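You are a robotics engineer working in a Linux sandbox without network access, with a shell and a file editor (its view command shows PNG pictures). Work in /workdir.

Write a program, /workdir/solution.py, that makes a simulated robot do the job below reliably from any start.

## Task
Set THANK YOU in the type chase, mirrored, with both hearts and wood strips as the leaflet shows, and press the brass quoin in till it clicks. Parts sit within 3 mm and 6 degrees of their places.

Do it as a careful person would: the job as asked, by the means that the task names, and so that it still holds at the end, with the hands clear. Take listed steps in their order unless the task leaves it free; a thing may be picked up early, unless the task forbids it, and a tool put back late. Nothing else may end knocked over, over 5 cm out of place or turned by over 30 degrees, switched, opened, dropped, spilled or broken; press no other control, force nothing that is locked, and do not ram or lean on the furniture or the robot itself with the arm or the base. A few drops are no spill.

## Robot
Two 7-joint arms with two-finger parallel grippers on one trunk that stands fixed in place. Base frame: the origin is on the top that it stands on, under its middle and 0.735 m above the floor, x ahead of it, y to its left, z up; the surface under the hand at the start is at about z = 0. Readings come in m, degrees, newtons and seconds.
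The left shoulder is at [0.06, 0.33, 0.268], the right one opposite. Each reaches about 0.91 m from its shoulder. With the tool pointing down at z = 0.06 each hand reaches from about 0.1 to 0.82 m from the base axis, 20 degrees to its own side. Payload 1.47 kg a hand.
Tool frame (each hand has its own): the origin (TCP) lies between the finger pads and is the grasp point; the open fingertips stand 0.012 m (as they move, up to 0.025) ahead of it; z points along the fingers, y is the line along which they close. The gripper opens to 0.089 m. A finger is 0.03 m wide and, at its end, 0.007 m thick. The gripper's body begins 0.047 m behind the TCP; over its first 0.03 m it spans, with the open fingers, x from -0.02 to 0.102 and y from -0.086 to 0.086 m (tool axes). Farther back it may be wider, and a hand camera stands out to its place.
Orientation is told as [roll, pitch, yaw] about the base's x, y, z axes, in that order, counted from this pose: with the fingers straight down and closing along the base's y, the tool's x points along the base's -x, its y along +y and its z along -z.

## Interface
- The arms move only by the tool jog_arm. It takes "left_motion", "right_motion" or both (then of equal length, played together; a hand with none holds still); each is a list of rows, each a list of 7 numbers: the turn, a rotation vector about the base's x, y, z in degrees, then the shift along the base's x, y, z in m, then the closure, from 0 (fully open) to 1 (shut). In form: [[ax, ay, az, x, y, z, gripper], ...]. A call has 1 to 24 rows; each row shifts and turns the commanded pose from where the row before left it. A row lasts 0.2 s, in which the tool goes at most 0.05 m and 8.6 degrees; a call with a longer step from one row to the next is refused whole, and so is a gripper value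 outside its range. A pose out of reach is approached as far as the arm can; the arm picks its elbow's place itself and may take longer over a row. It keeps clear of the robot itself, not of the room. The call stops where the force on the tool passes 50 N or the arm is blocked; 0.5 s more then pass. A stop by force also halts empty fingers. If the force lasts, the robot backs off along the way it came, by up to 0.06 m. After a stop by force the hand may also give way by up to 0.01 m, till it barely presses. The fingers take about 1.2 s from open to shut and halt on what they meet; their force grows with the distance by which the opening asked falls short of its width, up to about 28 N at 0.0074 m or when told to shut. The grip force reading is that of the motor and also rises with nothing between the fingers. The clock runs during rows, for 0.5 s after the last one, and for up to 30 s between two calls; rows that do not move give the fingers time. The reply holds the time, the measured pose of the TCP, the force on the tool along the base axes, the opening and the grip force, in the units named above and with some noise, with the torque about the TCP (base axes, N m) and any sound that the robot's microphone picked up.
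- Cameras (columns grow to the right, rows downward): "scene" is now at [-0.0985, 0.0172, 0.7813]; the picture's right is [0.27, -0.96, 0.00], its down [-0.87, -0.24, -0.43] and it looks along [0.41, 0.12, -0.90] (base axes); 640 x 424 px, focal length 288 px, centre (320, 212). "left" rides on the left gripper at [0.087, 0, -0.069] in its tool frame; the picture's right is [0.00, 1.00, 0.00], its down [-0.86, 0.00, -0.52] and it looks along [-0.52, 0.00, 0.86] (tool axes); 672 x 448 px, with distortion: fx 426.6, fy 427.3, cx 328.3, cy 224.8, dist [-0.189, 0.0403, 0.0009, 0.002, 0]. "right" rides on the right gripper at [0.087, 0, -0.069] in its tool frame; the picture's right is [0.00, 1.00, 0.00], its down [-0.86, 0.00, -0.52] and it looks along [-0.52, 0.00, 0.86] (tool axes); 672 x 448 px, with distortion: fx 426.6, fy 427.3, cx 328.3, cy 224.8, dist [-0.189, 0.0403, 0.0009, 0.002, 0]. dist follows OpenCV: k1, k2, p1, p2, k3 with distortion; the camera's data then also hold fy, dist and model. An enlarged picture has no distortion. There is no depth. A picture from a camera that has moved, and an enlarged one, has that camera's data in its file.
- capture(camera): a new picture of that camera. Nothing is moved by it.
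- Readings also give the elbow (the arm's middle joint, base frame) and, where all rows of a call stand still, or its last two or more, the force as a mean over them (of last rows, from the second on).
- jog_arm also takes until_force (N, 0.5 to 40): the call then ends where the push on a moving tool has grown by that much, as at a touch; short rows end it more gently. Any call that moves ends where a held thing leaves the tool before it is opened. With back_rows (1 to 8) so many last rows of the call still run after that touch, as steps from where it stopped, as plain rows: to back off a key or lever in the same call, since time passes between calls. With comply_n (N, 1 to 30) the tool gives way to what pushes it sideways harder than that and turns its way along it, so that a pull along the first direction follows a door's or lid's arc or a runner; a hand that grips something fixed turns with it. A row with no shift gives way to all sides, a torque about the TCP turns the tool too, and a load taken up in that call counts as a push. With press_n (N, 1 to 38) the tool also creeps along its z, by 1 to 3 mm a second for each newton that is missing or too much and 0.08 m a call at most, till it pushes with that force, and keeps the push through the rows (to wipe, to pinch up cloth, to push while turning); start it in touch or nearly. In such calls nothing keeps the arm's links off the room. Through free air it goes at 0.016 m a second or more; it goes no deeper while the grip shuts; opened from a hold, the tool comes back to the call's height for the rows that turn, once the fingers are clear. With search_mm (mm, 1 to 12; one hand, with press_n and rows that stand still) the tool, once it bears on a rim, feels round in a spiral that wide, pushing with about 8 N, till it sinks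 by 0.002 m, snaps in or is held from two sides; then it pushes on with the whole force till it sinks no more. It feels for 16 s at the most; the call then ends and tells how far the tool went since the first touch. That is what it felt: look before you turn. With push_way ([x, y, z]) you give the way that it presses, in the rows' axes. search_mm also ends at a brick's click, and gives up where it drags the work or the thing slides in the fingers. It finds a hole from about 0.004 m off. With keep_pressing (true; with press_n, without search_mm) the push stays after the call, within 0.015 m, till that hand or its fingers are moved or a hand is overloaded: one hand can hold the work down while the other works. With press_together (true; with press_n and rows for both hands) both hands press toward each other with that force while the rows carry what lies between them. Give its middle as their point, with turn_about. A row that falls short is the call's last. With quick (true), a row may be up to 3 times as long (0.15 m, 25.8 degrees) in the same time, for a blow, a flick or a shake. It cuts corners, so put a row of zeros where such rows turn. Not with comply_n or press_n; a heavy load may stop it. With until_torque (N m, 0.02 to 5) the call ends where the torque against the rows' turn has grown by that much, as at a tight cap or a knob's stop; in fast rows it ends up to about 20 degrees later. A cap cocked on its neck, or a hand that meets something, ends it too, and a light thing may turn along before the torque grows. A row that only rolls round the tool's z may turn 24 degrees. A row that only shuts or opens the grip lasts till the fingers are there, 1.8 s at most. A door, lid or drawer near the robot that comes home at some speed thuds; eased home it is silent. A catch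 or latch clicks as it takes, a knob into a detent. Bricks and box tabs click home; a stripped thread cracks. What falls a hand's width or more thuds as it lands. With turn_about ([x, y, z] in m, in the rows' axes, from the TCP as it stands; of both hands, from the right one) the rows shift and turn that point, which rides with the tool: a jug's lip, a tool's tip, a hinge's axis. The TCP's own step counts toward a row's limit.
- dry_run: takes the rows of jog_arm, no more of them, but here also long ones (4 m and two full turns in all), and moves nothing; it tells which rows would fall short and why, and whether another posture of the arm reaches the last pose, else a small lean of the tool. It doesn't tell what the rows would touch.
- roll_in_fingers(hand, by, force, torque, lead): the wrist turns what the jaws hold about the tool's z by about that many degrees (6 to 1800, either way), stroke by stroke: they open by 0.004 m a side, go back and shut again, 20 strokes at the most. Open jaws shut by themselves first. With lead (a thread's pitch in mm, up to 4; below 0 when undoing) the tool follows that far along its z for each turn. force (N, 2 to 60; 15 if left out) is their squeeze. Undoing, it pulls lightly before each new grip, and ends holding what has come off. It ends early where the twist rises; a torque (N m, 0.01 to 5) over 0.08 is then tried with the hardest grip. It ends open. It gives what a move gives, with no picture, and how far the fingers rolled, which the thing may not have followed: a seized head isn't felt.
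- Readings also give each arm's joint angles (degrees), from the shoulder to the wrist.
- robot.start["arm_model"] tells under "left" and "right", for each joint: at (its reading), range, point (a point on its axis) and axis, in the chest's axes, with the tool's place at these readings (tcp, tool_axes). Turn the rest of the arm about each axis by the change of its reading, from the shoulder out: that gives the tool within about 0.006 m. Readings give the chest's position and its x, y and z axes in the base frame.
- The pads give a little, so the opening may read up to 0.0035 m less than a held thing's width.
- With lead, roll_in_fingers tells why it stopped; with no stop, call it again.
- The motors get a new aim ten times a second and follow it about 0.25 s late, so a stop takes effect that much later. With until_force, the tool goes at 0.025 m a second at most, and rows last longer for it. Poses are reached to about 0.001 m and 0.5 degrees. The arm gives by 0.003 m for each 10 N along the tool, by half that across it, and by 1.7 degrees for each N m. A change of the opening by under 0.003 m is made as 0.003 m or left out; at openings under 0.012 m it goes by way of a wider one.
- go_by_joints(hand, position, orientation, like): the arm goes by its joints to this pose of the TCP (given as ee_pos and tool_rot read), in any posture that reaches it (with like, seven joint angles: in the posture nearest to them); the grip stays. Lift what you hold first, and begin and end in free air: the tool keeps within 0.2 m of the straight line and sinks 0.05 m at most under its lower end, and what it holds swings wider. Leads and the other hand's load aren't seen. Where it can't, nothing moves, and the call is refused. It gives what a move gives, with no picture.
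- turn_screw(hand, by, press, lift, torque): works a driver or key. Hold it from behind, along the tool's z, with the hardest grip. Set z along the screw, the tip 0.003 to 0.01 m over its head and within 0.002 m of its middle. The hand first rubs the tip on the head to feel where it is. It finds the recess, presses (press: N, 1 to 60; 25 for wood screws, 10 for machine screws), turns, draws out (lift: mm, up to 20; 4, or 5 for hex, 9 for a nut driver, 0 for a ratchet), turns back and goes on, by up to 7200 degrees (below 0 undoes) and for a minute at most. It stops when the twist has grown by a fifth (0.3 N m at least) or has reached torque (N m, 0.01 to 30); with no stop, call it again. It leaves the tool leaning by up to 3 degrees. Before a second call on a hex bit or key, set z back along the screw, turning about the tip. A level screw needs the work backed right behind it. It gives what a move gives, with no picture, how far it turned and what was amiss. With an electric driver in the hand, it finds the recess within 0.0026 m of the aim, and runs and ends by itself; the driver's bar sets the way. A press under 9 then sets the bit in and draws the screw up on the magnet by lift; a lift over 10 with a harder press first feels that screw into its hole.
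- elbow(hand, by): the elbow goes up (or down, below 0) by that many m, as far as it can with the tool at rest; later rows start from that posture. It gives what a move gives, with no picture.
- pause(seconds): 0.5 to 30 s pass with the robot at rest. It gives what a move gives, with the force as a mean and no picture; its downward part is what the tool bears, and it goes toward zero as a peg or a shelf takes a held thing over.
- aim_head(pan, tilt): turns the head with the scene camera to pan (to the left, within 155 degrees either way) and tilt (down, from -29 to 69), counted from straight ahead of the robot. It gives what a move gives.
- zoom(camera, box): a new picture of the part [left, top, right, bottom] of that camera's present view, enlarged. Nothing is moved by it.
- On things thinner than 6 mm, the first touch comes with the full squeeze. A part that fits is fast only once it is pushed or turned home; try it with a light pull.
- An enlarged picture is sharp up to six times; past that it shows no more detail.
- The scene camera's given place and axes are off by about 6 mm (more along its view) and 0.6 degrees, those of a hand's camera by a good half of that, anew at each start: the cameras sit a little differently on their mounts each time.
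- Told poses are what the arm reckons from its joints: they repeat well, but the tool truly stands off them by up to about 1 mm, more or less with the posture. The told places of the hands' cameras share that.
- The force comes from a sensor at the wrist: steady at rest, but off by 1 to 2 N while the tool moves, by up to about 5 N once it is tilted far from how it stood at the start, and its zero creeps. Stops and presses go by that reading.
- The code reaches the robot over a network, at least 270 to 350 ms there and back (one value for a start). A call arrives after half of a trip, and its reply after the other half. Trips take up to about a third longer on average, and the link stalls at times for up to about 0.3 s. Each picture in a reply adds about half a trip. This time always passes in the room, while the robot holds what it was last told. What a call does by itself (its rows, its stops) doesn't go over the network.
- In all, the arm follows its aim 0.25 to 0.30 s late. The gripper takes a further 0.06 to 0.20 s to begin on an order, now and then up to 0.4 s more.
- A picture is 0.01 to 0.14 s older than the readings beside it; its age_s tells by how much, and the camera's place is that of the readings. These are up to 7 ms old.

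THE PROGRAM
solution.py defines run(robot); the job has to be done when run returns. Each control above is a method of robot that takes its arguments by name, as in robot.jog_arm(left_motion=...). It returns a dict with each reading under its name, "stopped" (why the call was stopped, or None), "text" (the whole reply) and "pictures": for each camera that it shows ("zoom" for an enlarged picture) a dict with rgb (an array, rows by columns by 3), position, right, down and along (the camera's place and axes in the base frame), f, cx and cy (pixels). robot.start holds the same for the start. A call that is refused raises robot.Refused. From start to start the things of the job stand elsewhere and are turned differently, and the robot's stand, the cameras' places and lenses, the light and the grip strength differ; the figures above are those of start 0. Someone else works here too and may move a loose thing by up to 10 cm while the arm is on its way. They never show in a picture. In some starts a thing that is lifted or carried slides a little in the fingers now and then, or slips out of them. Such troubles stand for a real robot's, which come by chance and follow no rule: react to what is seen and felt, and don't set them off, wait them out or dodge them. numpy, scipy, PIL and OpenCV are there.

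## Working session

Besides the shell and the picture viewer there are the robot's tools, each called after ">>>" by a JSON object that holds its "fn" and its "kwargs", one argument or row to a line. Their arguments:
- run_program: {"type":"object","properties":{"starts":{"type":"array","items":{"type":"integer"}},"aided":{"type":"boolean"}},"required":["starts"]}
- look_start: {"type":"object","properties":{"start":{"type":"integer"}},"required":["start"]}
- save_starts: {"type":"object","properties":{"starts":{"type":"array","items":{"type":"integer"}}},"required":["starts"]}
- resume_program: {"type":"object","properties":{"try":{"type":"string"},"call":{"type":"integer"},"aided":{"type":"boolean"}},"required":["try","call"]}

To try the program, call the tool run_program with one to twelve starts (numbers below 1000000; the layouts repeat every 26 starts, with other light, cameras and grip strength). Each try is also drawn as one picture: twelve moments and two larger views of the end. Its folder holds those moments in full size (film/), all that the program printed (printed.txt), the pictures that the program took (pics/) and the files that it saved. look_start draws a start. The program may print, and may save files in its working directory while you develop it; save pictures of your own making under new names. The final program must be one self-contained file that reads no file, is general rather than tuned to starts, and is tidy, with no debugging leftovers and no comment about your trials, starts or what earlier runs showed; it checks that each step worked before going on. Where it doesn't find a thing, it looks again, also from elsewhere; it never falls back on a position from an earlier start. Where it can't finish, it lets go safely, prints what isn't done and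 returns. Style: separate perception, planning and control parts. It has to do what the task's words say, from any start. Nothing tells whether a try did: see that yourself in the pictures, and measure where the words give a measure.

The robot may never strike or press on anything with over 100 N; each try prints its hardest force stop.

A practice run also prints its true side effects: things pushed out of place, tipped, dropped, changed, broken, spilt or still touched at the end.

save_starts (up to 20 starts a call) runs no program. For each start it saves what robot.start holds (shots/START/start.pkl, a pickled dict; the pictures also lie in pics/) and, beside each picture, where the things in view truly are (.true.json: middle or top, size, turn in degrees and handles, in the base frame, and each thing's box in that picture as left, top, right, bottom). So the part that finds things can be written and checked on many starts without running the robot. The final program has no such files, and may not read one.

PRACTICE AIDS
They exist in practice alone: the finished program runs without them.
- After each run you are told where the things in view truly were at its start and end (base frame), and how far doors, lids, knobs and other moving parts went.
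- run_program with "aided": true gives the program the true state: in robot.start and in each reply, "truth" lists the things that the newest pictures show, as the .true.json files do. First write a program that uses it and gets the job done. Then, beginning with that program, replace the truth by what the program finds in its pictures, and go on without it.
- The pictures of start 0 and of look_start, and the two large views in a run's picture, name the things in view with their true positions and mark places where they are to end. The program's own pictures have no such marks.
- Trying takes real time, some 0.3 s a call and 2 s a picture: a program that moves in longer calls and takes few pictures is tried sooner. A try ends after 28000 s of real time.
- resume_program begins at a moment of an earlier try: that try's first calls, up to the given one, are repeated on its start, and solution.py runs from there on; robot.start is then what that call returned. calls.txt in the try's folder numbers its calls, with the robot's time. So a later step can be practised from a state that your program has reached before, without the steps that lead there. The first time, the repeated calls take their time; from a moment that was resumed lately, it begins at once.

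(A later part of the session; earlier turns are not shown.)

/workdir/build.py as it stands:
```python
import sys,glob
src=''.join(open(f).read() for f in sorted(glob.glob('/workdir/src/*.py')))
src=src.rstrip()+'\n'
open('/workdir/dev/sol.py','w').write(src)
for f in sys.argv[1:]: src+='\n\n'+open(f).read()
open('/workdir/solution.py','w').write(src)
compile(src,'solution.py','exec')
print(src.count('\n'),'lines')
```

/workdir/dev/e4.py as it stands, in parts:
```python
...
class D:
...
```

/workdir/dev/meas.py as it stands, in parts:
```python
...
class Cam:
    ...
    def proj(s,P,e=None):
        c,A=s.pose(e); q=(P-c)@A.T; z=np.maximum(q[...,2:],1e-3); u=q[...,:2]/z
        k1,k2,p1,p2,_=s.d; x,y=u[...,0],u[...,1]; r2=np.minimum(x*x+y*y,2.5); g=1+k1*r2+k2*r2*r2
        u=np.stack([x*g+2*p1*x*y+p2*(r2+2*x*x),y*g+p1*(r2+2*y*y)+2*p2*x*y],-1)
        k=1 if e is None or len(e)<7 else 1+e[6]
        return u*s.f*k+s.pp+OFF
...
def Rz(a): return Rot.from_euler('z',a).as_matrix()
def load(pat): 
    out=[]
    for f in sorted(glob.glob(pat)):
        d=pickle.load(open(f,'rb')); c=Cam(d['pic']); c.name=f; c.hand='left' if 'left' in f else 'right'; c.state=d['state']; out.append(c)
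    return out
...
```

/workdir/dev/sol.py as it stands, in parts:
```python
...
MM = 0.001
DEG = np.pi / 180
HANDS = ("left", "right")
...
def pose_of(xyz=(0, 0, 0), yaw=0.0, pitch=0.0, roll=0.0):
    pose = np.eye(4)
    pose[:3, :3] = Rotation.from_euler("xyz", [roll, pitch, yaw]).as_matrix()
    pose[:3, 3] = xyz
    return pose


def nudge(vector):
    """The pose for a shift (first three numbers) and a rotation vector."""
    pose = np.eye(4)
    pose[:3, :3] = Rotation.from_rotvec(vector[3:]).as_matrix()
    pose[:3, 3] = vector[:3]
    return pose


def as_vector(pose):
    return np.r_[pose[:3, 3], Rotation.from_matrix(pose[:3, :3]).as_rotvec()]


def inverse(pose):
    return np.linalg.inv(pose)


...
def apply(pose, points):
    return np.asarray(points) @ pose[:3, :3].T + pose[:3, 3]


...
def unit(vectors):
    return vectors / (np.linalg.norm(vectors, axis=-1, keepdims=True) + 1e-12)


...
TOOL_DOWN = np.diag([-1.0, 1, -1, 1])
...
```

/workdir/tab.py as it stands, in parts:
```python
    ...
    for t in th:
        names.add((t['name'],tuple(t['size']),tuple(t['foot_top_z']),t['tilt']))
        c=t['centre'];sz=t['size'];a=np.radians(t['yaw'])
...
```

View /workdir/pics/a.png

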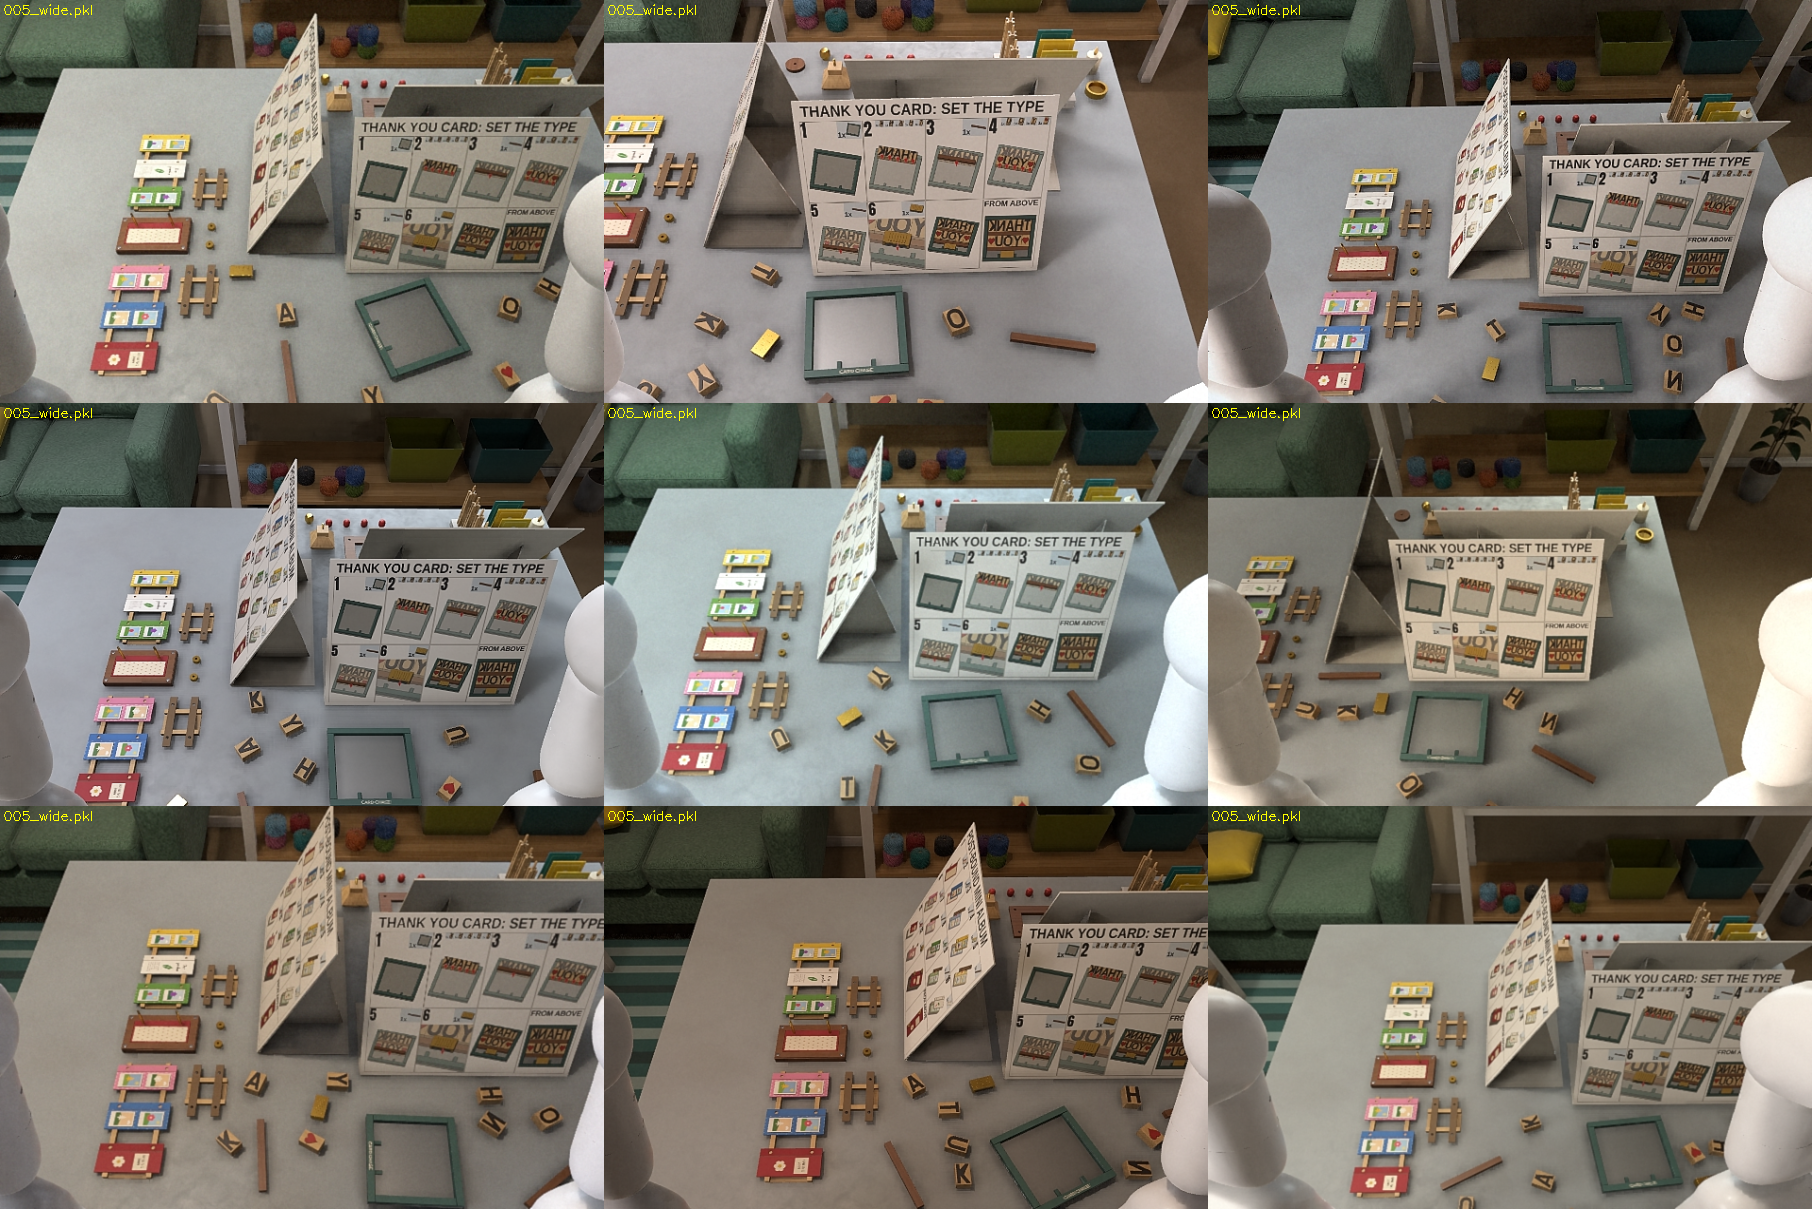

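```bash
cd /workdir && cat > dev/c1.py <<'EOF'
from meas import *
import collections
S=collections.defaultdict(list)
for f in sorted(glob.glob('../runs/010_*/*.pkl')+glob.glob('../runs/009_*/*.pkl')):
    if 'tile' not in f and 'high' not in f: continue
    d=pickle.load(open(f,'rb')); c=Cam(d['pic']); rgb=cv2.GaussianBlur(c.rgb.astype(np.float32),(0,0),0.8)+2
    L=np.log(rgb); ch=np.stack([L[...,0]-L[...,1],L[...,1]-L[...,2]],-1)
    m=(np.abs(ch).max(-1)<0.25)&(rgb[...,1]>60)&(rgb.max(-1)<250); g=np.median(ch[m],0); lum=np.median(L[m][:,1])
    S['table'].append([*g,np.exp(lum),0])
    for t in d['truth']:
        n=t['name']; 
        k='quoin' if 'quoin' in n else 'strip' if 'strip' in n else 'chase' if 'chase' in n else 'heart' if 'heart' in n else 'spacer' if 'chipb' in n else 'block' if 'block' in n else None
        if k is None: continue
        R=Rz(np.radians(t['yaw'])); s=np.array(t['size'])/2; 
        P=np.random.uniform(-1,1,(300,3))*s*[0.9,0.9,0]+[0,0,s[2]]
        if k=='chase': P[:,0]=np.sign(P[:,0])*0.08
        uv=c.proj(P@R.T+t['centre']).round().astype(int)
        if (uv<5).any() or (uv>[666,442]).any(): continue
        v=np.c_[ch[uv[:,1],uv[:,0]]-g,L[uv[:,1],uv[:,0],1]-lum]
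        if np.abs(v[:,:2]).max(1).mean()<0.06: continue
        if k=='block':
            o=np.argsort(v[:,2]); S['wood'].append([*np.median(v[o[-50:]],0),len(S)]); S['ink'].append([*np.median(v[o[:50]],0),0])
        elif k=='heart':
            o=np.argsort(v[:,0]); S['red'].append([*np.median(v[o[-40:]],0),0])
        else:
            o=np.argsort(np.abs(v[:,:2]).sum(1)); S[k].append([*np.median(v[o[-150:]],0),0])
for k,v in S.items():
    v=np.array(v)[:,:3]; print(k,len(v))
    for nm,col in zip(('r-g','g-b','lum'),v.T): print('   ',nm,np.percentile(col,[0,3,20,50,80,97,100]).round(2))
EOF
cd dev && python3 c1.py
```

```text
Traceback (most recent call last):
  File "/workdir/dev/c1.py", line 19, in <module>
    v=np.c_[ch[uv[:,1],uv[:,0]]-g,L[uv[:,1],uv[:,0],1]-lum]
            ~~^^^^^^^^^^^^^^^^^
IndexError: index 643 is out of bounds for axis 1 with size 640
```

```bash
cd /workdir/dev && sed -i 's/(uv>\[666,442\])/(uv>np.array(rgb.shape[1::-1])-5)/' c1.py && python3 c1.py; python3 -c "
import pickle
for f in ('../runs/010_start1/001_tile.pkl','../runs/010_start1/008_fingleft.pkl','../runs/010_start1/007_highleft.pkl'):
    p=pickle.load(open(f,'rb'))['pic']; print({k:(v.shape if k=='rgb' else v) for k,v in p.items()})"
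```

```text
table 130
    r-g [-0.09 -0.07 -0.    0.02  0.05  0.1   0.11]
    g-b [-0.05 -0.04  0.01  0.04  0.09  0.11  0.13]
    lum [ 85.14 102.23 115.01 128.66 144.98 170.35 190.86]
wood 399
    r-g [-0.05 -0.    0.15  0.2   0.22  0.24  0.25]
    g-b [-0.06 -0.01  0.2   0.3   0.34  0.37  0.39]
    lum [-2.34 -1.41 -0.11  0.01  0.14  0.31  0.6 ]
ink 399
    r-g [-0.02  0.05  0.09  0.13  0.18  0.23  0.27]
    g-b [-0.14  0.02  0.06  0.09  0.16  0.26  0.34]
    lum [-3.61 -1.76 -1.26 -1.02 -0.75 -0.47  0.04]
red 104
    r-g [-0.03  0.09  0.82  1.    1.08  1.16  1.18]
    g-b [-0.07  0.02  0.04  0.06  0.09  0.13  0.26]
    lum [-3.07 -1.51 -1.06 -0.91 -0.75 -0.21  0.51]
strip 92
    r-g [0.07 0.09 0.29 0.37 0.39 0.42 0.43]
    g-b [0.04 0.06 0.19 0.29 0.34 0.38 0.42]
    lum [-1.62 -1.47 -0.79 -0.59 -0.42 -0.11  0.01]
chase 34
    r-g [-0.3  -0.29 -0.27 -0.23 -0.17 -0.08 -0.08]
    g-b [0.02 0.02 0.04 0.06 0.07 0.1  0.13]
    lum [-1.09 -0.97 -0.46 -0.36 -0.26 -0.09  0.05]
quoin 50
    r-g [-0.03 -0.01  0.19  0.26  0.28  0.3   0.33]
    g-b [0.03 0.16 0.72 0.83 0.9  0.96 0.99]
    lum [-1.07 -0.78 -0.45 -0.15  0.29  0.65  0.76]
spacer 9
    r-g [0.21 0.21 0.21 0.22 0.22 0.23 0.23]
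    g-b [0.24 0.24 0.25 0.26 0.27 0.27 0.27]
    lum [-0.38 -0.37 -0.34 -0.3  -0.26 -0.26 -0.26]
{'position': array([-9.30e-02, -1.00e-04,  7.84e-01]), 'right': array([-2.e-04, -1.e+00,  0.e+00]), 'down': array([-8.835e-01,  2.000e-04, -4.685e-01]), 'along': array([ 4.685e-01, -1.000e-04, -8.835e-01]), 'f': 783.1, 'cx': 570.2, 'cy': 15.1, 'age_s': 0.031, 'rgb': (424, 640, 3)}
{'position': array([0.4213, 0.539 , 0.3987]), 'right': array([ 0.5021, -0.8648,  0.0009]), 'down': array([-0.74  , -0.4291,  0.5179]), 'along': array([-0.4475, -0.2608, -0.8554]), 'f': 775.8, 'cx': 338.0, 'cy': 85.3, 'age_s': 0.045, 'rgb': (448, 672, 3)}
{'position': array([0.4215, 0.5387, 0.3988]), 'right': array([ 5.013e-01, -8.652e-01,  5.000e-04]), 'down': array([-0.7403, -0.4287,  0.5178]), 'along': array([-0.4478, -0.26  , -0.8555]), 'f': 426.6, 'cx': 328.3, 'cy': 224.8, 'fy': 427.3, 'dist': array([-0.189 ,  0.0403,  0.0009,  0.002 ,  0.    ]), 'model': 'radial', 'age_s': 0.043, 'rgb': (448, 672, 3)}
```

```bash
cd /workdir && python3 -c "
import pickle,cv2,numpy as np
d=pickle.load(open('runs/009_start0/008_fingleft.pkl','rb')); print(d['state']['left_grip_width'])
im=d['pic']['rgb'][...,::-1].astype(np.float32)/255
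im=(np.clip(im*2.2,0,1)**0.8*255).astype(np.uint8)
cv2.imwrite('pics/a.png',cv2.resize(im[160:],None,fx=2.4,fy=2.4,interpolation=cv2.INTER_CUBIC))"; cat dev/m5.py
```

```text
0.0464
from meas import *; from xlib import rot
cams=load('../runs/007_start0/*grip*'); ims=[]
for i,c in enumerate(cams):
    p=np.array(c.state['right_ee_pos']);R=rot(c.state['right_tool_rot'])
    big=i in(0,2,4,7)
    if i in(1,3): continue
    s=0.0004 if big else 0.000125
    zc=-0.06 if big else 0
    if i==7: s=0.0006; zc=-0.1
    U,V=np.meshgrid((np.arange(600)-300)*s,(np.arange(500)-250)*s+zc)
    L=np.stack([U*0,U,V],-1) if 'gripx' in c.name else np.stack([U,U*0,V],-1)
    uv=c.proj(L@R.T+p).astype(np.float32); im=cv2.remap(c.rgb[...,::-1],uv[...,0],uv[...,1],cv2.INTER_LINEAR)
    im=(255*(im/255)**0.55).astype(np.uint8); g=0.02 if big else 0.005
    for k in range(-12,13):
        a=int(round(k*g/s+300)); cv2.line(im,(a,0),(a,499),(0,0,255) if k==0 else (160,160,0),1); cv2.putText(im,str(round(k*g*1000)),(a+1,495),0,.35,(0,255,255))
        a=int(round((k*g-zc)/s+250)); cv2.line(im,(0,a),(599,a),(0,0,255) if k==0 else (160,160,0),1); cv2.putText(im,str(round(k*g*1000)),(0,a-1),0,.35,(0,255,255))
    cv2.putText(im,str(c.state['right_grip_width']),(500,20),0,.6,(0,255,255)); ims.append(im)
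sheet(ims[:3]+[ims[3],ims[4],ims[5]],'../pics/m.png',3,1)
```

View /workdir/pics/a.png

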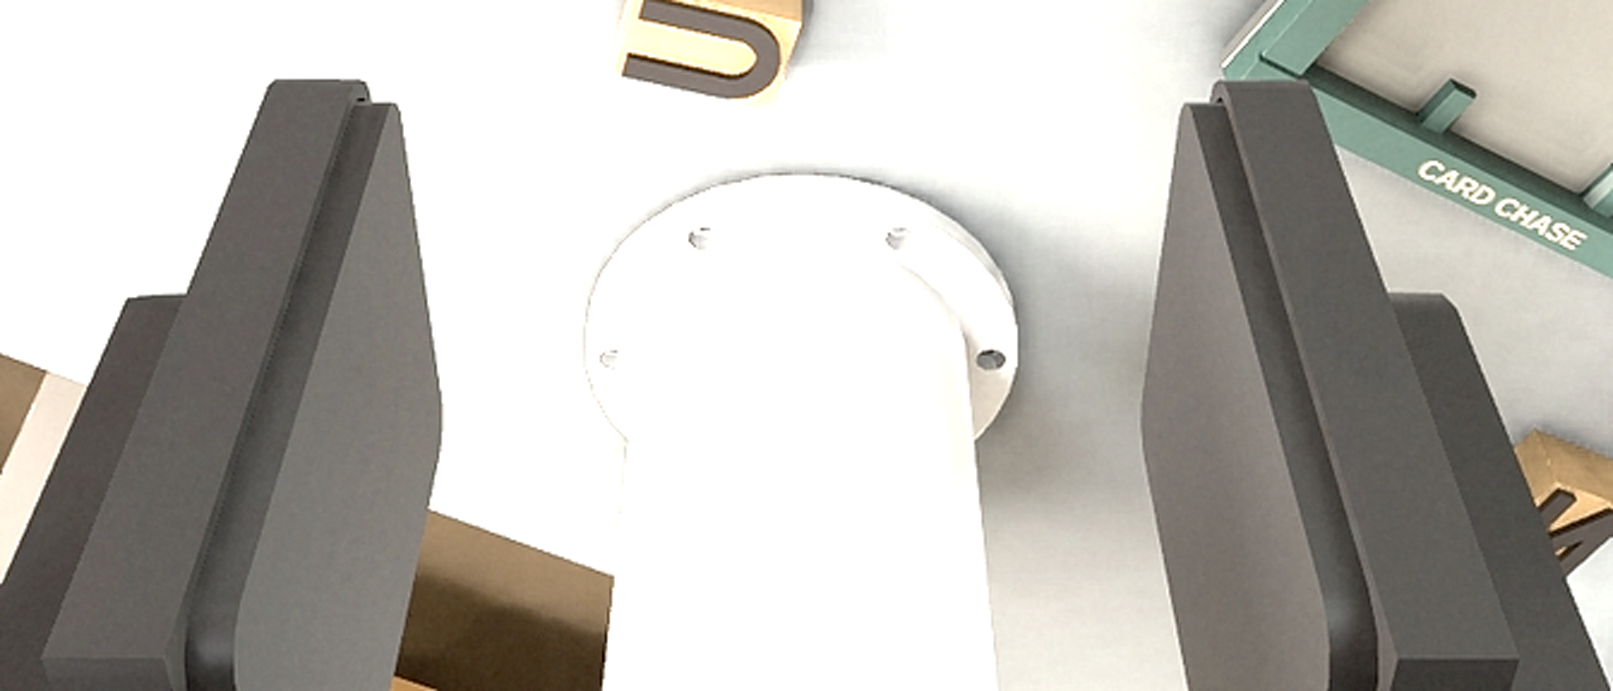

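```bash
cd /workdir && cat > src/10_models.py <<'EOF'
# =============================================================================
# Models
# =============================================================================

# A tint weighs red, green and blue so that the sum is about 1 higher on a material than beside it.
ANY_TINT = (0, 0, 0)
WOOD_TINT = (3.3, 0, -3.3)
INK_TINT = (0, -3.3, 2)
GREEN_TINT = (-8, 8, 0)
BLACK_TINT = (-0.7, -0.7, -0.7)


def block_of(x, y, z):
    """Corners of a box from its ranges along the three axes."""
    return np.array(list(itertools.product(x, y, z)), float)


def both(half):
    return -half, half


def faces_of(corners):
    """Planes (normal, offset) of the convex solid with these corners."""
    planes = ConvexHull(corners).equations
    return planes[np.unique(planes.round(6), axis=0, return_index=True)[1]]


def solid_edges(corners):
    """Edges of a convex solid as (start, end, one face's normal, the other's)."""
    hull = ConvexHull(corners)
    normals = hull.equations[:, :3]
    return [(*corners[np.delete(hull.simplices[face], k)], normals[face], normals[other])
            for face, others in enumerate(hull.neighbors) for k, other in enumerate(others)
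            if face < other and normals[face] @ normals[other] < 0.9999]


def relief_edges(outline, bottom, top):
    """Edges of a raised letter whose outline runs clockwise."""
    edges = []
    for a, b in zip(outline, np.roll(outline, -1, axis=0)):
        side = unit(np.array([a[1] - b[1], b[0] - a[0], 0]))
        edges += [(np.r_[a, z], np.r_[b, z], side, np.array([0, 0, up])) for z, up in ((bottom, -1), (top, 1))]
    return edges


class Shape:
    """A rigid thing, made of convex solids, with its origin in the middle of its foot.

    Its edges are kept as rows of sample points. One shows as an outline where
    one of its two faces is turned to the camera and the other away from it.
    """

    def __init__(self, name, solids, tint, spacing, glyph=(), reversible=True):
        self.name, self.glyph, self.reversible = name, glyph, reversible
        self.solids = [faces_of(corners) for corners in solids]
        self.corners = np.vstack(solids)
        self.size = np.ptp(self.corners, axis=0)
        edges = [(*edge, tint) for corners in solids for edge in solid_edges(corners)]
        for outline in glyph:
            edges += [(*edge, INK_TINT) for edge in relief_edges(outline, self.size[2], self.size[2] + RELIEF)]
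        samples = []
        for start, end, *rest in edges:
            count = max(1, int(np.linalg.norm(end - start) / spacing))
            samples += [(point, unit(end - start), *rest) for point in np.linspace(start, end, count + 2)[1:-1]]
        samples = np.array(samples, float)
        beyond = samples[:, 0] + 0.3 * MM * samples[:, [2, 3]].swapaxes(0, 1) - 0.1 * MM * unit(
            samples[:, [3, 2]].swapaxes(0, 1) + 0.5 * samples[:, [2, 3]].swapaxes(0, 1))
        joined = np.any([(beyond @ faces[:, :3].T + faces[:, 3] < 0).all(-1).any(0) for faces in self.solids], 0)
        self.samples = samples[~joined | (samples[:, 4] == INK_TINT).all(1)]


@dataclass(eq=False)
class Thing:
    shape: Shape
    pose: np.ndarray
    support: float = 1.0    # share of its outline that a picture bore out


def mirrored(right_half):
    return list(right_half) + [(-x, y) for x, y in right_half[::-1] if x > 1e-6]


def fourfold(quarter):
    return mirrored(list(quarter) + [(x, -y) for x, y in quarter[::-1]])


def arc(half_width, rise, base):
    return [(half_width * np.sin(a), base + rise * np.cos(a)) for a in np.linspace(0, np.pi / 2, 7)]


def type_block(name, width, outlines, reversible=False):
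    body = block_of(both(width / 2), both(BLOCK_LENGTH / 2 / MM), (0, 20)) * MM
    return Shape(name, [body], WOOD_TINT, 1.5 * MM, [np.array(o) * MM for o in outlines], reversible)


def chase_solids():
    wall = [(0, 0), (0, 18), (12.5, 18), (14, 15), (14, 8)]
    solids = []
    for side in (1, -1):
        solids.append([(side * (87 - inset), end * (83.5 - inset), z) for inset, z in wall for end in (1, -1)])
        solids.append([(end * (87 - inset), side * (83.5 - inset), z) for inset, z in wall for end in (1, -1)])
        solids.append([(side * x, y, z) for y in (-69.5, -55.5)
                       for x, z in ((24.6, 8), (24.6, 9), (26.6, 13), (32.9, 13), (32.9, 8))])
    return [np.array(solid) * MM for solid in solids]


def fingertip(opening):
    """How far the fingertips stand ahead of the TCP; they move on an arc."""
    return np.sqrt(0.0549 ** 2 - (opening / 2 - 0.009) ** 2) - 0.030


def fingers_shape(opening):
    """Both fingers in the tool frame: each a pad, a plate and a rib behind it."""
    layers = FINGER_LAYERS
    solids = []
    for (half, inner, outer, short, length, radius), side in itertools.product(layers, (1, -1)):
        corner = [(half - radius + x, y - short) for x, y in arc(radius, radius, -radius)[::2]]
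        outline = mirrored(corner + [(half, -length)])
        solid = np.array([(x, y, z) for x, z in outline for y in (inner, outer)]) * MM
        solids.append((solid + [0, opening / 2, fingertip(opening)]) * [1, side, 1])
    return Shape("fingers", solids, BLACK_TINT, 1.0 * MM)


FINGER_LAYERS = [(14.8, 0, 2, 1.2, 38, 2), (16, 2, 6, 0, 40, 3), (8.5, 6, 13, 8.5, 55, 1)]
RELIEF = 2.5 * MM
BLOCK_LENGTH = 42 * MM
CHASE_FLOOR = 8 * MM
CHASE_RIM = 18 * MM
CHASE_INSIDE = np.array([146, 139]) * MM

BLOCKS = {shape.name: shape for shape in (
    type_block("T", 26, [mirrored([(11.1, 19.1), (11.1, 12.8), (3.15, 12.8), (3.15, -19.1)])]),
    type_block("H", 29, [fourfold([(6.3, 3.1), (6.3, 19.1), (12.5, 19.1)])], reversible=True),
    type_block("A", 32, [mirrored([(4.3, 19.1), (14.2, -19.1), (7.7, -19.1), (5.8, -11.7)]),
                         [(0, 10.4), (-4.2, -5.3), (4.2, -5.3)]]),
    type_block("N", 30, [[(-13.1, 19.1), (-6.8, 19.1), (-6.8, -6.3), (6.4, 19.1), (13.1, 19.1), (13.1, -19.1),
                          (6.8, -19.1), (6.8, 6.3), (-6.4, -19.1), (-13.1, -19.1)]], reversible=True),
    type_block("K", 28, [[(5.7, 19.1), (12.1, 19.1), (12.1, -19.1), (5.7, -19.1), (5.7, -7.7), (-5.6, -19.1),
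                          (-12.6, -19.1), (-1.3, 2.7), (-12.3, 19.1), (-4.6, 19.1), (5.7, 3.6)]]),
    type_block("Y", 31, [mirrored([(0, 5.8), (6.9, 19.1), (14, 19.1), (3.1, -1.8), (3.1, -19.1)])]),
    type_block("O", 33, [fourfold(arc(14.6, 13.8, 5.3)), fourfold(arc(8.2, 7.7, 5.1))[::-1]], reversible=True),
    type_block("U", 29, [mirrored(arc(6.3, -6, -6.9) + [(6.3, 19.1), (12.6, 19.1)] + arc(12.6, -12.1, -7.1)[::-1])]),
    type_block("heart", 26, [mirrored([(0, 7.5), (2, 11), (5.1, 12.3), (8.2, 11.5), (10.4, 8.8), (11.1, 5.2),
                                       (10.1, 1.4), (7.4, -2.4), (2.6, -7.4), (0, -11.4)])]),
)}
STRIP = Shape("strip", [block_of(both(72), both(7), (0, 12)) * MM], WOOD_TINT, 1.5 * MM)
QUOIN = Shape("quoin", [np.vstack([block_of(both(24), both(13), (5, 16)),
                                   block_of(both(24), both(10.5), [0])]) * MM], ANY_TINT, 1.0 * MM)
CHASE = Shape("chase", chase_solids(), GREEN_TINT, 2.5 * MM, reversible=False)
STAND = Shape("leaflet", [np.array([(x, y, z) for x in both(210) for y, z in side]) * MM for side in (
    [(-96.5, 1), (38, 265), (40, 264), (-94.5, 0)], [(-94, 0), (-94, 2), (96.5, 2), (96.5, 0)])],
    ANY_TINT, 8 * MM, reversible=False)


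EOF
cat > src/20_see.py <<'EOF'
# =============================================================================
# Perception: pictures and the fitting of shapes
# =============================================================================

class View:
    """A picture, scaled so that the grey of the table is 1, with its camera."""

    def __init__(self, picture, mount=np.eye(4)):
        told = np.eye(4)
        told[:3, :3] = Rotation.from_matrix(np.c_[picture["right"], picture["down"], picture["along"]]).as_matrix()
        told[:3, 3] = picture["position"]
        self.pose = told @ mount
        self.focal = np.array([picture["f"], picture.get("fy", picture["f"])])
        self.centre = np.array([picture["cx"], picture["cy"]]) - 0.5
        self.distortion = np.array(picture.get("dist", np.zeros(5)))
        rgb = picture["rgb"].astype(np.float32)
        self.glare = (rgb.min(-1) > 238).astype(np.float32)
        self.rgb = rgb / self.grey_of(rgb)
        self.size = np.array(rgb.shape[1::-1])

    @staticmethod
    def grey_of(rgb):
        colours = cv2.resize(rgb, None, fx=0.2, fy=0.2, interpolation=cv2.INTER_AREA).reshape(-1, 3) + 1
        colours = colours[(colours[:, 1] > 55) & (colours.max(1) < 248)]
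        if len(colours) < 50:
            return np.float32(128)
        chroma = np.diff(np.log(colours), axis=1)
        typical = np.array([-0.02, -0.04])
        for width in (0.16, 0.08):
            offness = abs(chroma - typical).max(1)
            grey = offness <= max(width, np.percentile(offness, 3))
            typical = np.median(chroma[grey], axis=0)
        ratios = np.exp([-typical[0], 0, typical[1]])
        return (ratios * np.median(colours[grey, 1])).astype(np.float32)

    @property
    def eye(self):
        return self.pose[:3, 3]

    def project(self, points):
        local = (points - self.eye) @ self.pose[:3, :3]
        depth = np.maximum(local[..., 2], 1e-4)
        x, y = local[..., 0] / depth, local[..., 1] / depth
        k1, k2, p1, p2 = self.distortion[:4]
        r2 = np.minimum(x * x + y * y, 2.5)
        gain = 1 + k1 * r2 + k2 * r2 * r2
        skew = 2 * (p1 * y + p2 * x).clip(-0.01, 0.01)
        return np.stack([x * (gain + skew) + p2 * r2, y * (gain + skew) + p1 * r2], -1) * self.focal + self.centre

    def shows(self, pixels, border=4):
        return ((pixels >= border) & (pixels <= self.size - 1 - border)).all(-1)

    def plane_points(self, pixels, height):
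        """Where the rays of an undistorted picture meet a level plane."""
        rays = np.c_[(pixels - self.centre) / self.focal, np.ones(len(pixels))] @ self.pose[:3, :3].T
        return self.eye + rays * ((height - self.eye[2]) / np.minimum(rays[:, 2:], -1e-3))

    def steps(self, blur):
        """The change of colour across an edge of about that blur, along columns and rows."""
        smooth = cv2.GaussianBlur(self.rgb, (0, 0), blur)
        gain = 2.5 * np.hypot(blur, 0.8) / 8
        return np.stack([cv2.Sobel(smooth, -1, *order, scale=gain) for order in ((1, 0), (0, 1))], 2)


def sample(image, pixels):
    pixels = pixels.astype(np.float32)
    return cv2.remap(image, pixels[..., 0], pixels[..., 1], cv2.INTER_LINEAR, borderMode=cv2.BORDER_REPLICATE)


def hidden(points, eye, things):
    """Which points have one of the things between themselves and the eye."""
    covered = np.zeros(len(points), bool)
    for thing in things:
        into = inverse(thing.pose)
        starts = apply(into, points)
        rays = apply(into, eye) - starts
        for faces in thing.shape.solids:
            rate = rays @ faces[:, :3].T
            crossing = -(starts @ faces[:, :3].T + faces[:, 3] + 0.1 * MM) / np.where(rate == 0, 1e-12, rate)
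            covered |= np.where(rate < 0, crossing, 0).max(1).clip(0) < np.where(rate < 0, 1, crossing).min(1).clip(max=1)
    return covered


class Outline:
    """The points of a thing's outline that a view shows, with their outward directions."""

    def __init__(self, view, thing, blockers):
        point, tangent, face, other_face, tint = thing.shape.samples.swapaxes(0, 1)
        sight = apply(inverse(thing.pose), view.eye) - point
        keep = np.flatnonzero((face * sight).sum(1) * (other_face * sight).sum(1) < 0)
        keep = keep[~hidden(apply(thing.pose, point[keep]), view.eye, [thing])]
        whole = max(len(keep), 1)
        placed = apply(thing.pose, point[keep])
        keep = keep[view.shows(view.project(placed)) & ~hidden(placed, view.eye, blockers)]
        self.share = len(keep) / whole
        self.points, self.tints = point[keep], tint[keep]
        self.pixels = view.project(apply(thing.pose, self.points))

        def moved(pose, shift=0):
            return (view.project(apply(pose, self.points + shift)) - self.pixels) / 1e-5

        self.along = unit(moved(thing.pose, 1e-5 * tangent[keep]))
        across = self.along[:, ::-1] * [-1, 1]
        outward = moved(thing.pose, 1e-5 * (face + other_face)[keep])
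        self.across = across * np.sign((across * outward).sum(1, keepdims=True))
        self.motion = np.stack([moved(thing.pose @ nudge(1e-5 * axis)) for axis in np.eye(6)], -1)

    def contrast(self, steps, rows=slice(None)):
        """How well colour steps (... x points x 3) in the outward direction suit the materials."""
        tints = self.tints[rows]
        return np.where(tints.any(1), -(steps * tints).sum(-1), 3 * np.linalg.norm(steps, axis=-1))

    def nearest_edges(self, image, span):
        """For each point, the outward distance in pixels to the likeliest edge, and its contrast."""
        offsets = np.arange(-span - 1.5, span + 1.6, 0.5)
        line = self.pixels + offsets[:, None, None] * self.across
        colours = sum(sample(image, line + k * self.along) for k in (-1.5, 0, 1.5)) / 3
        contrast = self.contrast(1.5 * (colours[4:] - colours[:-4]))
        before, here, after = contrast[:-2], contrast[1:-1], contrast[2:]
        offsets = offsets[3:-3]
        merit = here.clip(0) * (here >= before) * (here > after) * np.exp(-(offsets[:, None] / span) ** 2)
        best = merit.argmax(0), np.arange(len(self.pixels))
        bend = np.minimum(before[best] - 2 * here[best] + after[best], -1e-9)
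        found = merit[best] > 0
        return found * (offsets[best[0]] + 0.25 * (before[best] - after[best]) / bend), found * here[best]


TRIALS = np.random.default_rng(0).uniform(-1, 1, (2000, 6)) * (np.arange(2000) > 0)[:, None]


def align(view, thing, spread, blockers):
    """The pose within the spread that puts the outline best on the picture's edges."""
    pose = thing.pose
    while True:
        outline = Outline(view, Thing(thing.shape, pose), blockers)
        if len(outline.pixels) < 12:
            return pose
        rows = slice(0, None, 1 + len(outline.pixels) // 150)
        reach = np.linalg.norm(outline.motion * spread, axis=1).mean(0).max()
        if reach < 2.5:
            return pose
        pixels = outline.pixels[rows] + np.einsum("nij,tj->tni", outline.motion[rows], TRIALS * spread)
        pixels = pixels.round().clip(0, view.size - 1).astype(int)
        steps = view.steps(max(0.8, reach / 10))[pixels[..., 1], pixels[..., 0]]
        contrast = outline.contrast(np.einsum("tnic,ni->tnc", steps, outline.across[rows]), rows).clip(0)
        pose = pose @ nudge(TRIALS[(contrast / (contrast + 0.4)).mean(1).argmax()] * spread)
        spread = spread * 0.3


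def locate(view, guess, spread, blockers=()):
    """Fit a thing to a picture. The spread bounds the guess's error along and about its own axes."""
    spread = np.asarray(spread, float)
    pose = align(view, guess, spread, blockers)
    image = cv2.GaussianBlur(view.rgb, (0, 0), 0.7)
    support = 0.0
    for span in (4, 3, 2, 2):
        outline = Outline(view, Thing(guess.shape, pose), blockers)
        if len(outline.pixels) < 12 or outline.share < 0.2:
            return Thing(guess.shape, pose, 0.0)
        offsets, contrast = outline.nearest_edges(image, span)
        slopes = np.einsum("ni,nij->nj", outline.across, outline.motion)
        strayed = as_vector(inverse(guess.pose) @ pose)
        step = np.zeros(6)
        for _ in range(4):
            weights = (contrast / 0.5).clip(0, 1) ** 2 / (1 + ((offsets - slopes @ step) / (0.25 * span)) ** 2) / 4
            normal = (slopes.T * weights) @ slopes + np.diag(4 / spread ** 2)
            step = np.linalg.solve(normal, (slopes.T * weights) @ offsets - 4 * strayed / spread ** 2)
        pose = pose @ nudge(step)
        support = np.mean((contrast > 0.15) & (abs(offsets - slopes @ step) < 1.0))
    return Thing(guess.shape, pose, support)


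EOF
python3 - <<'EOF'
import re
s=open('/workdir/src/00_head.py').read()
print(s[-200:])
EOF
python3 build.py && cat > dev/t.py <<'EOF'
import sys,pickle,glob,time,json; sys.path.insert(0,'/workdir/dev')
from sol import *
import sol
np.set_printoptions(suppress=True,linewidth=200,precision=2)
def load(f): return pickle.load(open(f,'rb'))
def toolpose(st,h):
    T=pose_of(st[h+'_ee_pos'],*np.radians(st[h+'_tool_rot'])[::-1]); return T@TOOL_DOWN
def shape_of(n):
    if 'letter' in n: return BLOCKS[n[7].upper()]
    for k,s in (('heart',BLOCKS['heart']),('strip',STRIP),('quoin',QUOIN),('chase',CHASE),('leaflet',STAND)):
        if k in n: return s
def things_of(truth): return [Thing(shape_of(t['name']),pose_of((*t['centre'][:2],t['foot_top_z'][0]),np.radians(t['yaw']))) for t in truth if shape_of(t['name'])]
def draw(view,things,blockers=(),gain=128,text=True):
    im=np.ascontiguousarray((view.rgb*gain).clip(0,255).astype(np.uint8)[...,::-1])
    for t in things:
        o=Outline(view,t,[b for b in blockers if b is not t])
        for u in o.pixels: cv2.circle(im,tuple(int(a) for a in np.round(u*16)),10,(255,0,255),-1,cv2.LINE_AA,4)
        if text and len(o.pixels): cv2.putText(im,f'{t.shape.name} {t.support:.2f}',tuple(int(a) for a in o.pixels.min(0)),0,0.45,(0,255,255),1)
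    return im
def sheet(ims,f='/workdir/pics/a.png',cols=3,sc=0.9):
    ims=[cv2.resize(i,(int(672*sc),int(448*sc)),interpolation=cv2.INTER_AREA) for i in ims]
    while len(ims)%cols: ims.append(ims[0]*0)
    cv2.imwrite(f,np.vstack([np.hstack(ims[i:i+cols]) for i in range(0,len(ims),cols)]))
SV=np.array([1e3]*3+[1/DEG]*3)
SURVEY={int(d.split('start')[1]):d for d in glob.glob('/workdir/runs/009_*')+glob.glob('/workdir/runs/010_*')}
EOF
cat > dev/f1.py <<'EOF'
from t import *
ims=[];E=[]
for s,d in sorted(SURVEY.items()):
    for f in sorted(glob.glob(d+'/*fing*')):
        h='left' if 'left' in f else 'right'; D=load(f); v=View(D['pic']); T=toolpose(D['state'],h); w=D['state'][h+'_grip_width']
        t0=time.time(); t=locate(v,Thing(fingers_shape(w),T),[.009]*3+[.7*DEG]*3)
        e=as_vector(inverse(T)@t.pose)*SV; E.append(e); print(s,h,w,e,round(t.support,2),round(time.time()-t0,2)); ims.append(draw(v,[t]))
print(np.mean(E,0),np.std(E,0))
sheet(ims[:6])
EOF
cd dev && python3 f1.py
```

```text
:
    """Horizontal distance between two poses."""
    return np.linalg.norm(a[:2, 3] - b[:2, 3])


def unit(vectors):
    return vectors / (np.linalg.norm(vectors, axis=-1, keepdims=True) + 1e-12)



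552 lines
0 left 0.0464 [ 3.14 -1.27 -5.32 -0.13 -0.01  0.12] 0.36 0.2
0 right 0.046 [-0.32 -0.    1.17 -0.04 -0.09 -0.12] 0.36 0.2
1 left 0.0465 [-0.3  -0.24  3.36 -0.18 -0.06 -0.  ] 0.37 0.2
1 right 0.0455 [ 3.74  5.05 -2.39 -0.51 -0.05 -0.07] 0.33 0.19
3 left 0.0465 [ 3.11 -1.53 -0.95  0.15 -0.07 -0.01] 0.38 0.2
3 right 0.0465 [-3.3  -0.46  4.23 -0.56 -0.09 -0.03] 0.37 0.21
5 left 0.0458 [-1.41 -1.31  4.58  0.03 -0.07  0.05] 0.4 0.21
5 right 0.0465 [ 1.39 -5.05  3.69 -0.23 -0.04  0.02] 0.32 0.2
8 left 0.046 [ 5.16 -0.93 -4.92 -0.06 -0.05 -0.03] 0.39 0.19
8 right 0.046 [ 2.07  1.64 -0.54  0.23 -0.01 -0.06] 0.29 0.19
10 left 0.046 [ 0.72  2.88 -4.06  0.44  0.05 -0.35] 0.32 0.19
10 right 0.046 [ 0.56  0.09  0.32  0.03 -0.08  0.01] 0.39 0.19
12 left 0.0459 [ 1.84 -1.37 -0.51  0.14 -0.08 -0.07] 0.45 0.2
12 right 0.0459 [ 3.45  3.65 -0.01  0.05 -0.02 -0.15] 0.35 0.2
14 left 0.046 [-1.94 -4.09 -1.91  0.1  -0.02  0.08] 0.39 0.19
14 right 0.0464 [ 1.14 -3.5  -3.78  0.15 -0.01 -0.21] 0.35 0.18
17 left 0.0464 [ 7.88 -0.64 -2.7   0.02 -0.   -0.03] 0.34 0.19
17 right 0.0464 [-2.23 -1.08  2.13 -0.32 -0.01 -0.24] 0.33 0.19
20 left 0.046 [-1.37  0.11  4.82 -0.06 -0.08  0.04] 0.37 0.2
20 right 0.046 [-2.13 -2.03  4.61 -0.14 -0.03  0.07] 0.35 0.2
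22 left 0.0461 [ 1.62  0.14 -0.57 -0.36 -0.06  0.23] 0.41 0.19
22 right 0.0461 [ 6.32  2.28 -2.56 -0.42 -0.07  0.02] 0.35 0.19
24 left 0.0456 [-0.77 -1.82  4.87 -0.02 -0.04 -0.05] 0.35 0.2
24 right 0.0464 [-1.9   0.53 -3.37 -0.46 -0.06  0.03] 0.38 0.18
25 left 0.0457 [ 3.76  2.57  4.35 -0.11 -0.03  0.08] 0.39 0.2
25 right 0.0457 [ 6.27 -1.89 -6.55 -0.15 -0.04  0.13] 0.28 0.19
[ 1.4  -0.32 -0.08 -0.09 -0.04 -0.02] [2.93 2.28 3.5  0.24 0.03 0.12]
```

View /workdir/pics/a.png

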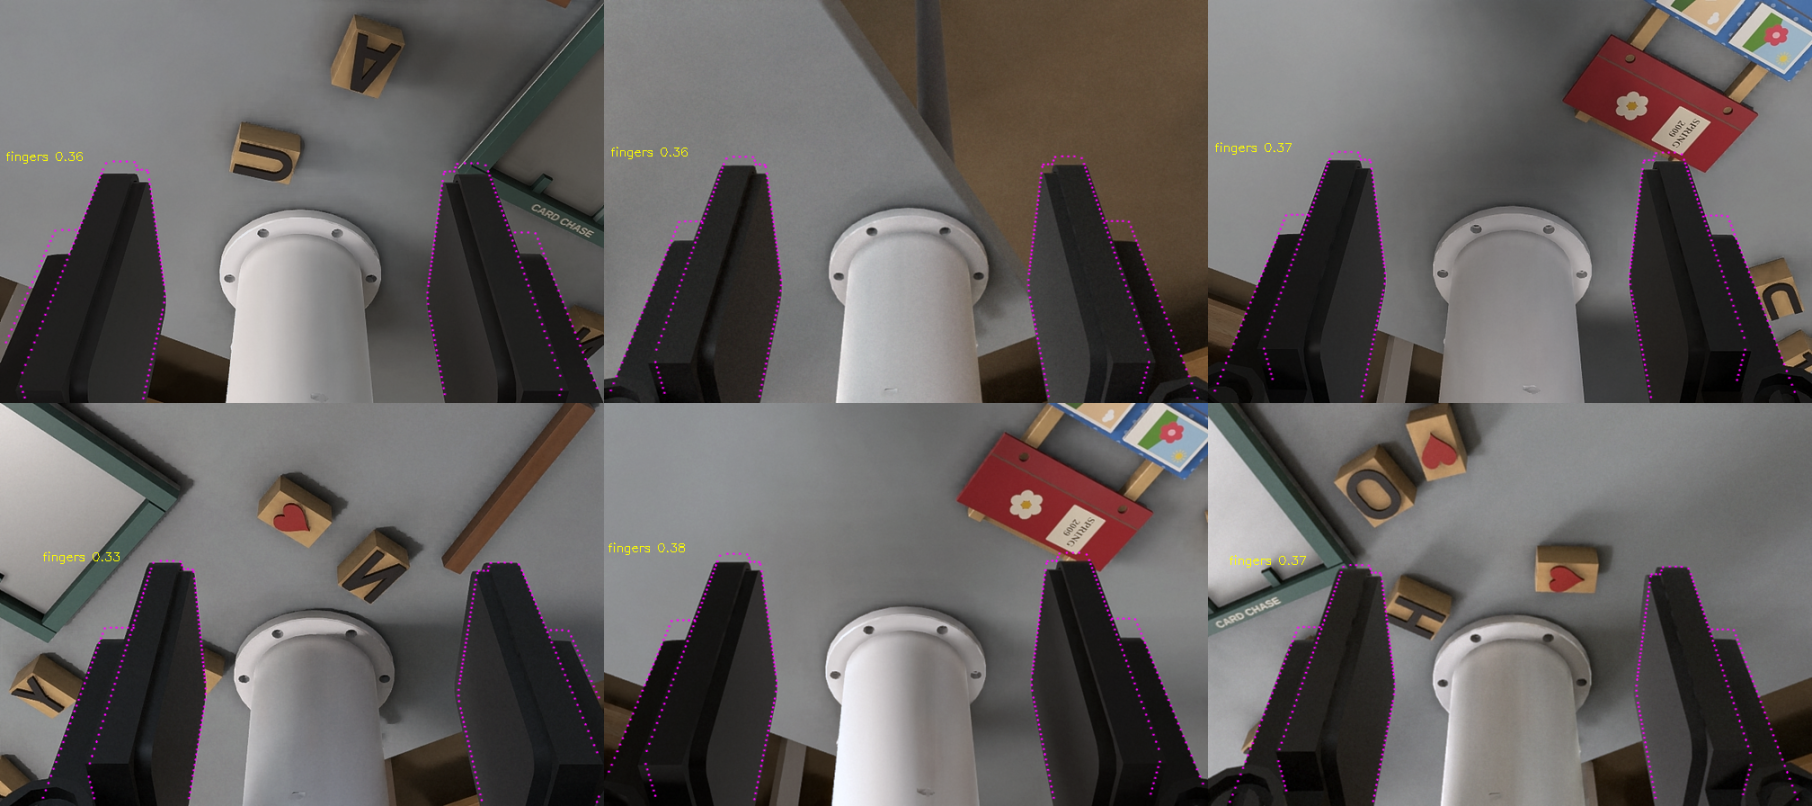

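```bash
cd /workdir && python3 - <<'EOF'
s=open('src/10_models.py').read()
a=s.index("        samples = np.array(samples, float)\n"); b=s.index("\n\n@dataclass(eq=False)")
s=s[:a]+"        self.samples = np.array(samples, float)\n"+s[b:]
open('src/10_models.py','w').write(s)
s=open('src/20_see.py').read()
s=s.replace("""        keep = keep[~hidden(apply(thing.pose, point[keep]), view.eye, [thing])]
""","""        inked = (tint[keep] == INK_TINT).all(1)
        beside = point[keep] + 0.3 * MM * unit(face + other_face)[keep] - 0.05 * unit(sight[keep])
        keep = keep[inked | ~hidden(apply(thing.pose, beside), view.eye, [thing])]
""")
open('src/20_see.py','w').write(s)
EOF
python3 build.py; cat > dev/f2.py <<'EOF'
from t import *
from scipy.optimize import least_squares
data=[]
for s,d in sorted(SURVEY.items()):
  for h in HANDS:
    L=[]
    for f in sorted(glob.glob(d+f'/*fing{h}*'))+sorted(glob.glob(d+f'/*high{h}*'))[2:]:
        D=load(f); L.append((D['pic'],toolpose(D['state'],h),0.046 if 'fing' in f else 0.0889))
    data.append(L)
def setp(p):
    sol.FINGER_LAYERS[:]=[(p[0],p[1],2,p[2],38,p[3]),(16,2,p[4],0,40,p[5]),(p[6],6,p[7],p[8],55,1)]
p0=np.array([14.8,0,1.2,2,6,3,8.5,13,8.5,0,0]); p=p0.copy(); p[8]=11; ps=np.array([.5,.3,.5,1,.5,1,2,1,3,.3,.3])
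def shape(p,w):
    setp(p); 
    if w<0.06: return fingers_shape(w),np.eye(4)
    return fingers_shape(w+p[9]*MM),pose_of((0,0,p[10]*MM))
def support_pts(sh,view,pose,pix,across):
    return None
E=[np.zeros(6) for _ in data]
for i,L in enumerate(data):
    pic,T,w=L[0]; t=locate(View(pic),Thing(shape(p,w)[0],T),[.009]*3+[.7*DEG]*3); E[i]=as_vector(inverse(T)@t.pose)
for it,span in enumerate((8,6,4,3,2,2)):
    shp={w:[shape(p,w)]+[shape(p+np.eye(len(p))[k]*0.05,w) for k in range(len(p))] for w in(0.046,0.0889)}
    from scipy.spatial import cKDTree
    rows=[];rhs=[];W=[];n=len(p);sup=[]
    for i,L in enumerate(data):
        for pic,T,w in L:
            v=View(pic); P=T@nudge(E[i]); sh,o=shp[w][0]; ol=Outline(v,Thing(sh,P@o),[])
            off,c=ol.nearest_edges(cv2.GaussianBlur(v.rgb,(0,0),.7),span)
            J=np.zeros((len(off),n+6*len(data))); J[:,n+6*i:n+6*i+6]=np.einsum('ni,nij->nj',ol.across,ol.motion)
            j0=cKDTree(sh.samples[:,0]).query(ol.points)[1]; key=lambda s:np.c_[s[:,0],0.003*s[:,2]*s[:,3]+0.003*(s[:,2]+s[:,3])]
            for k in range(n):
                s2,o2=shp[w][k+1]; j=cKDTree(key(s2.samples)).query(key(sh.samples[j0]))[1]
                J[:,k]=((v.project(apply(P@o2,s2.samples[j,0]))-ol.pixels)*ol.across).sum(1)/0.05
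            rows.append(J);rhs.append(off);W.append((c/.5).clip(0,1)**2/4); sup.append(np.mean((c>.15)&(abs(off)<1)))
    J=np.vstack(rows);r=np.concatenate(rhs);W0=np.concatenate(W); st=np.zeros(J.shape[1])
    S=np.r_[ps,np.tile([.003]*3+[.3*DEG]*3,len(data))]; cur=np.r_[p-p0,np.concatenate(E)]
    for _ in range(4):
        W=W0/(1+((r-J@st)/(.3*span))**2); st=np.linalg.solve((J.T*W)@J+np.diag(1/S**2),(J.T*W)@r-cur/S**2)
    p+=st[:n]; E=[e+st[n+6*i:n+6*i+6] for i,e in enumerate(E)]
    print(p,'sup',np.mean(sup[::2]).round(2),np.mean(sup[1::2]).round(2),'med',np.median(abs(r-J@st)).round(2))
print(np.mean(E,0)*SV,np.std(E,0)*SV); print(E[0]*SV,E[1]*SV)
ims=[]
for i in(0,1,3):
    for pic,T,w in data[i]:
        sh,o=shape(p,w); ims.append(draw(View(pic),[Thing(sh,T@nudge(E[i])@o)],gain=170))
sheet(ims[::2]+ims[1::2])
EOF
cd dev && python3 f2.py
```

```text
550 lines
[15.61  0.58 -0.35  3.3   7.47  1.57  7.46 14.76  9.23  0.86  0.35] sup 0.46 0.15 med 1.22
[15.    0.27  0.22  3.41  7.21  2.54  7.29 14.52  9.47  0.25  0.53] sup 0.63 0.26 med 0.95
[14.83  0.15  0.72  3.16  7.07  3.26  7.29 14.36  9.9  -0.06  0.57] sup 0.71 0.26 med 0.68
[14.73  0.08  0.95  3.01  6.98  3.61  7.46 14.18 10.25 -0.07  0.8 ] sup 0.78 0.27 med 0.45
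[14.63  0.04  1.07  2.82  6.94  3.76  7.75 14.   10.62 -0.07  0.91] sup 0.79 0.28 med 0.31
[14.61  0.04  1.08  2.77  6.93  3.77  7.9  13.92 10.78 -0.03  0.97] sup 0.8 0.27 med 0.25
[ 0.13 -0.3   0.17 -0.02 -0.06 -0.01] [2.84 2.32 3.49 0.18 0.11 0.19]
[ 1.83 -1.12 -6.03  0.07 -0.14 -0.07] [-1.72 -0.02  1.14 -0.1  -0.06 -0.17]
```

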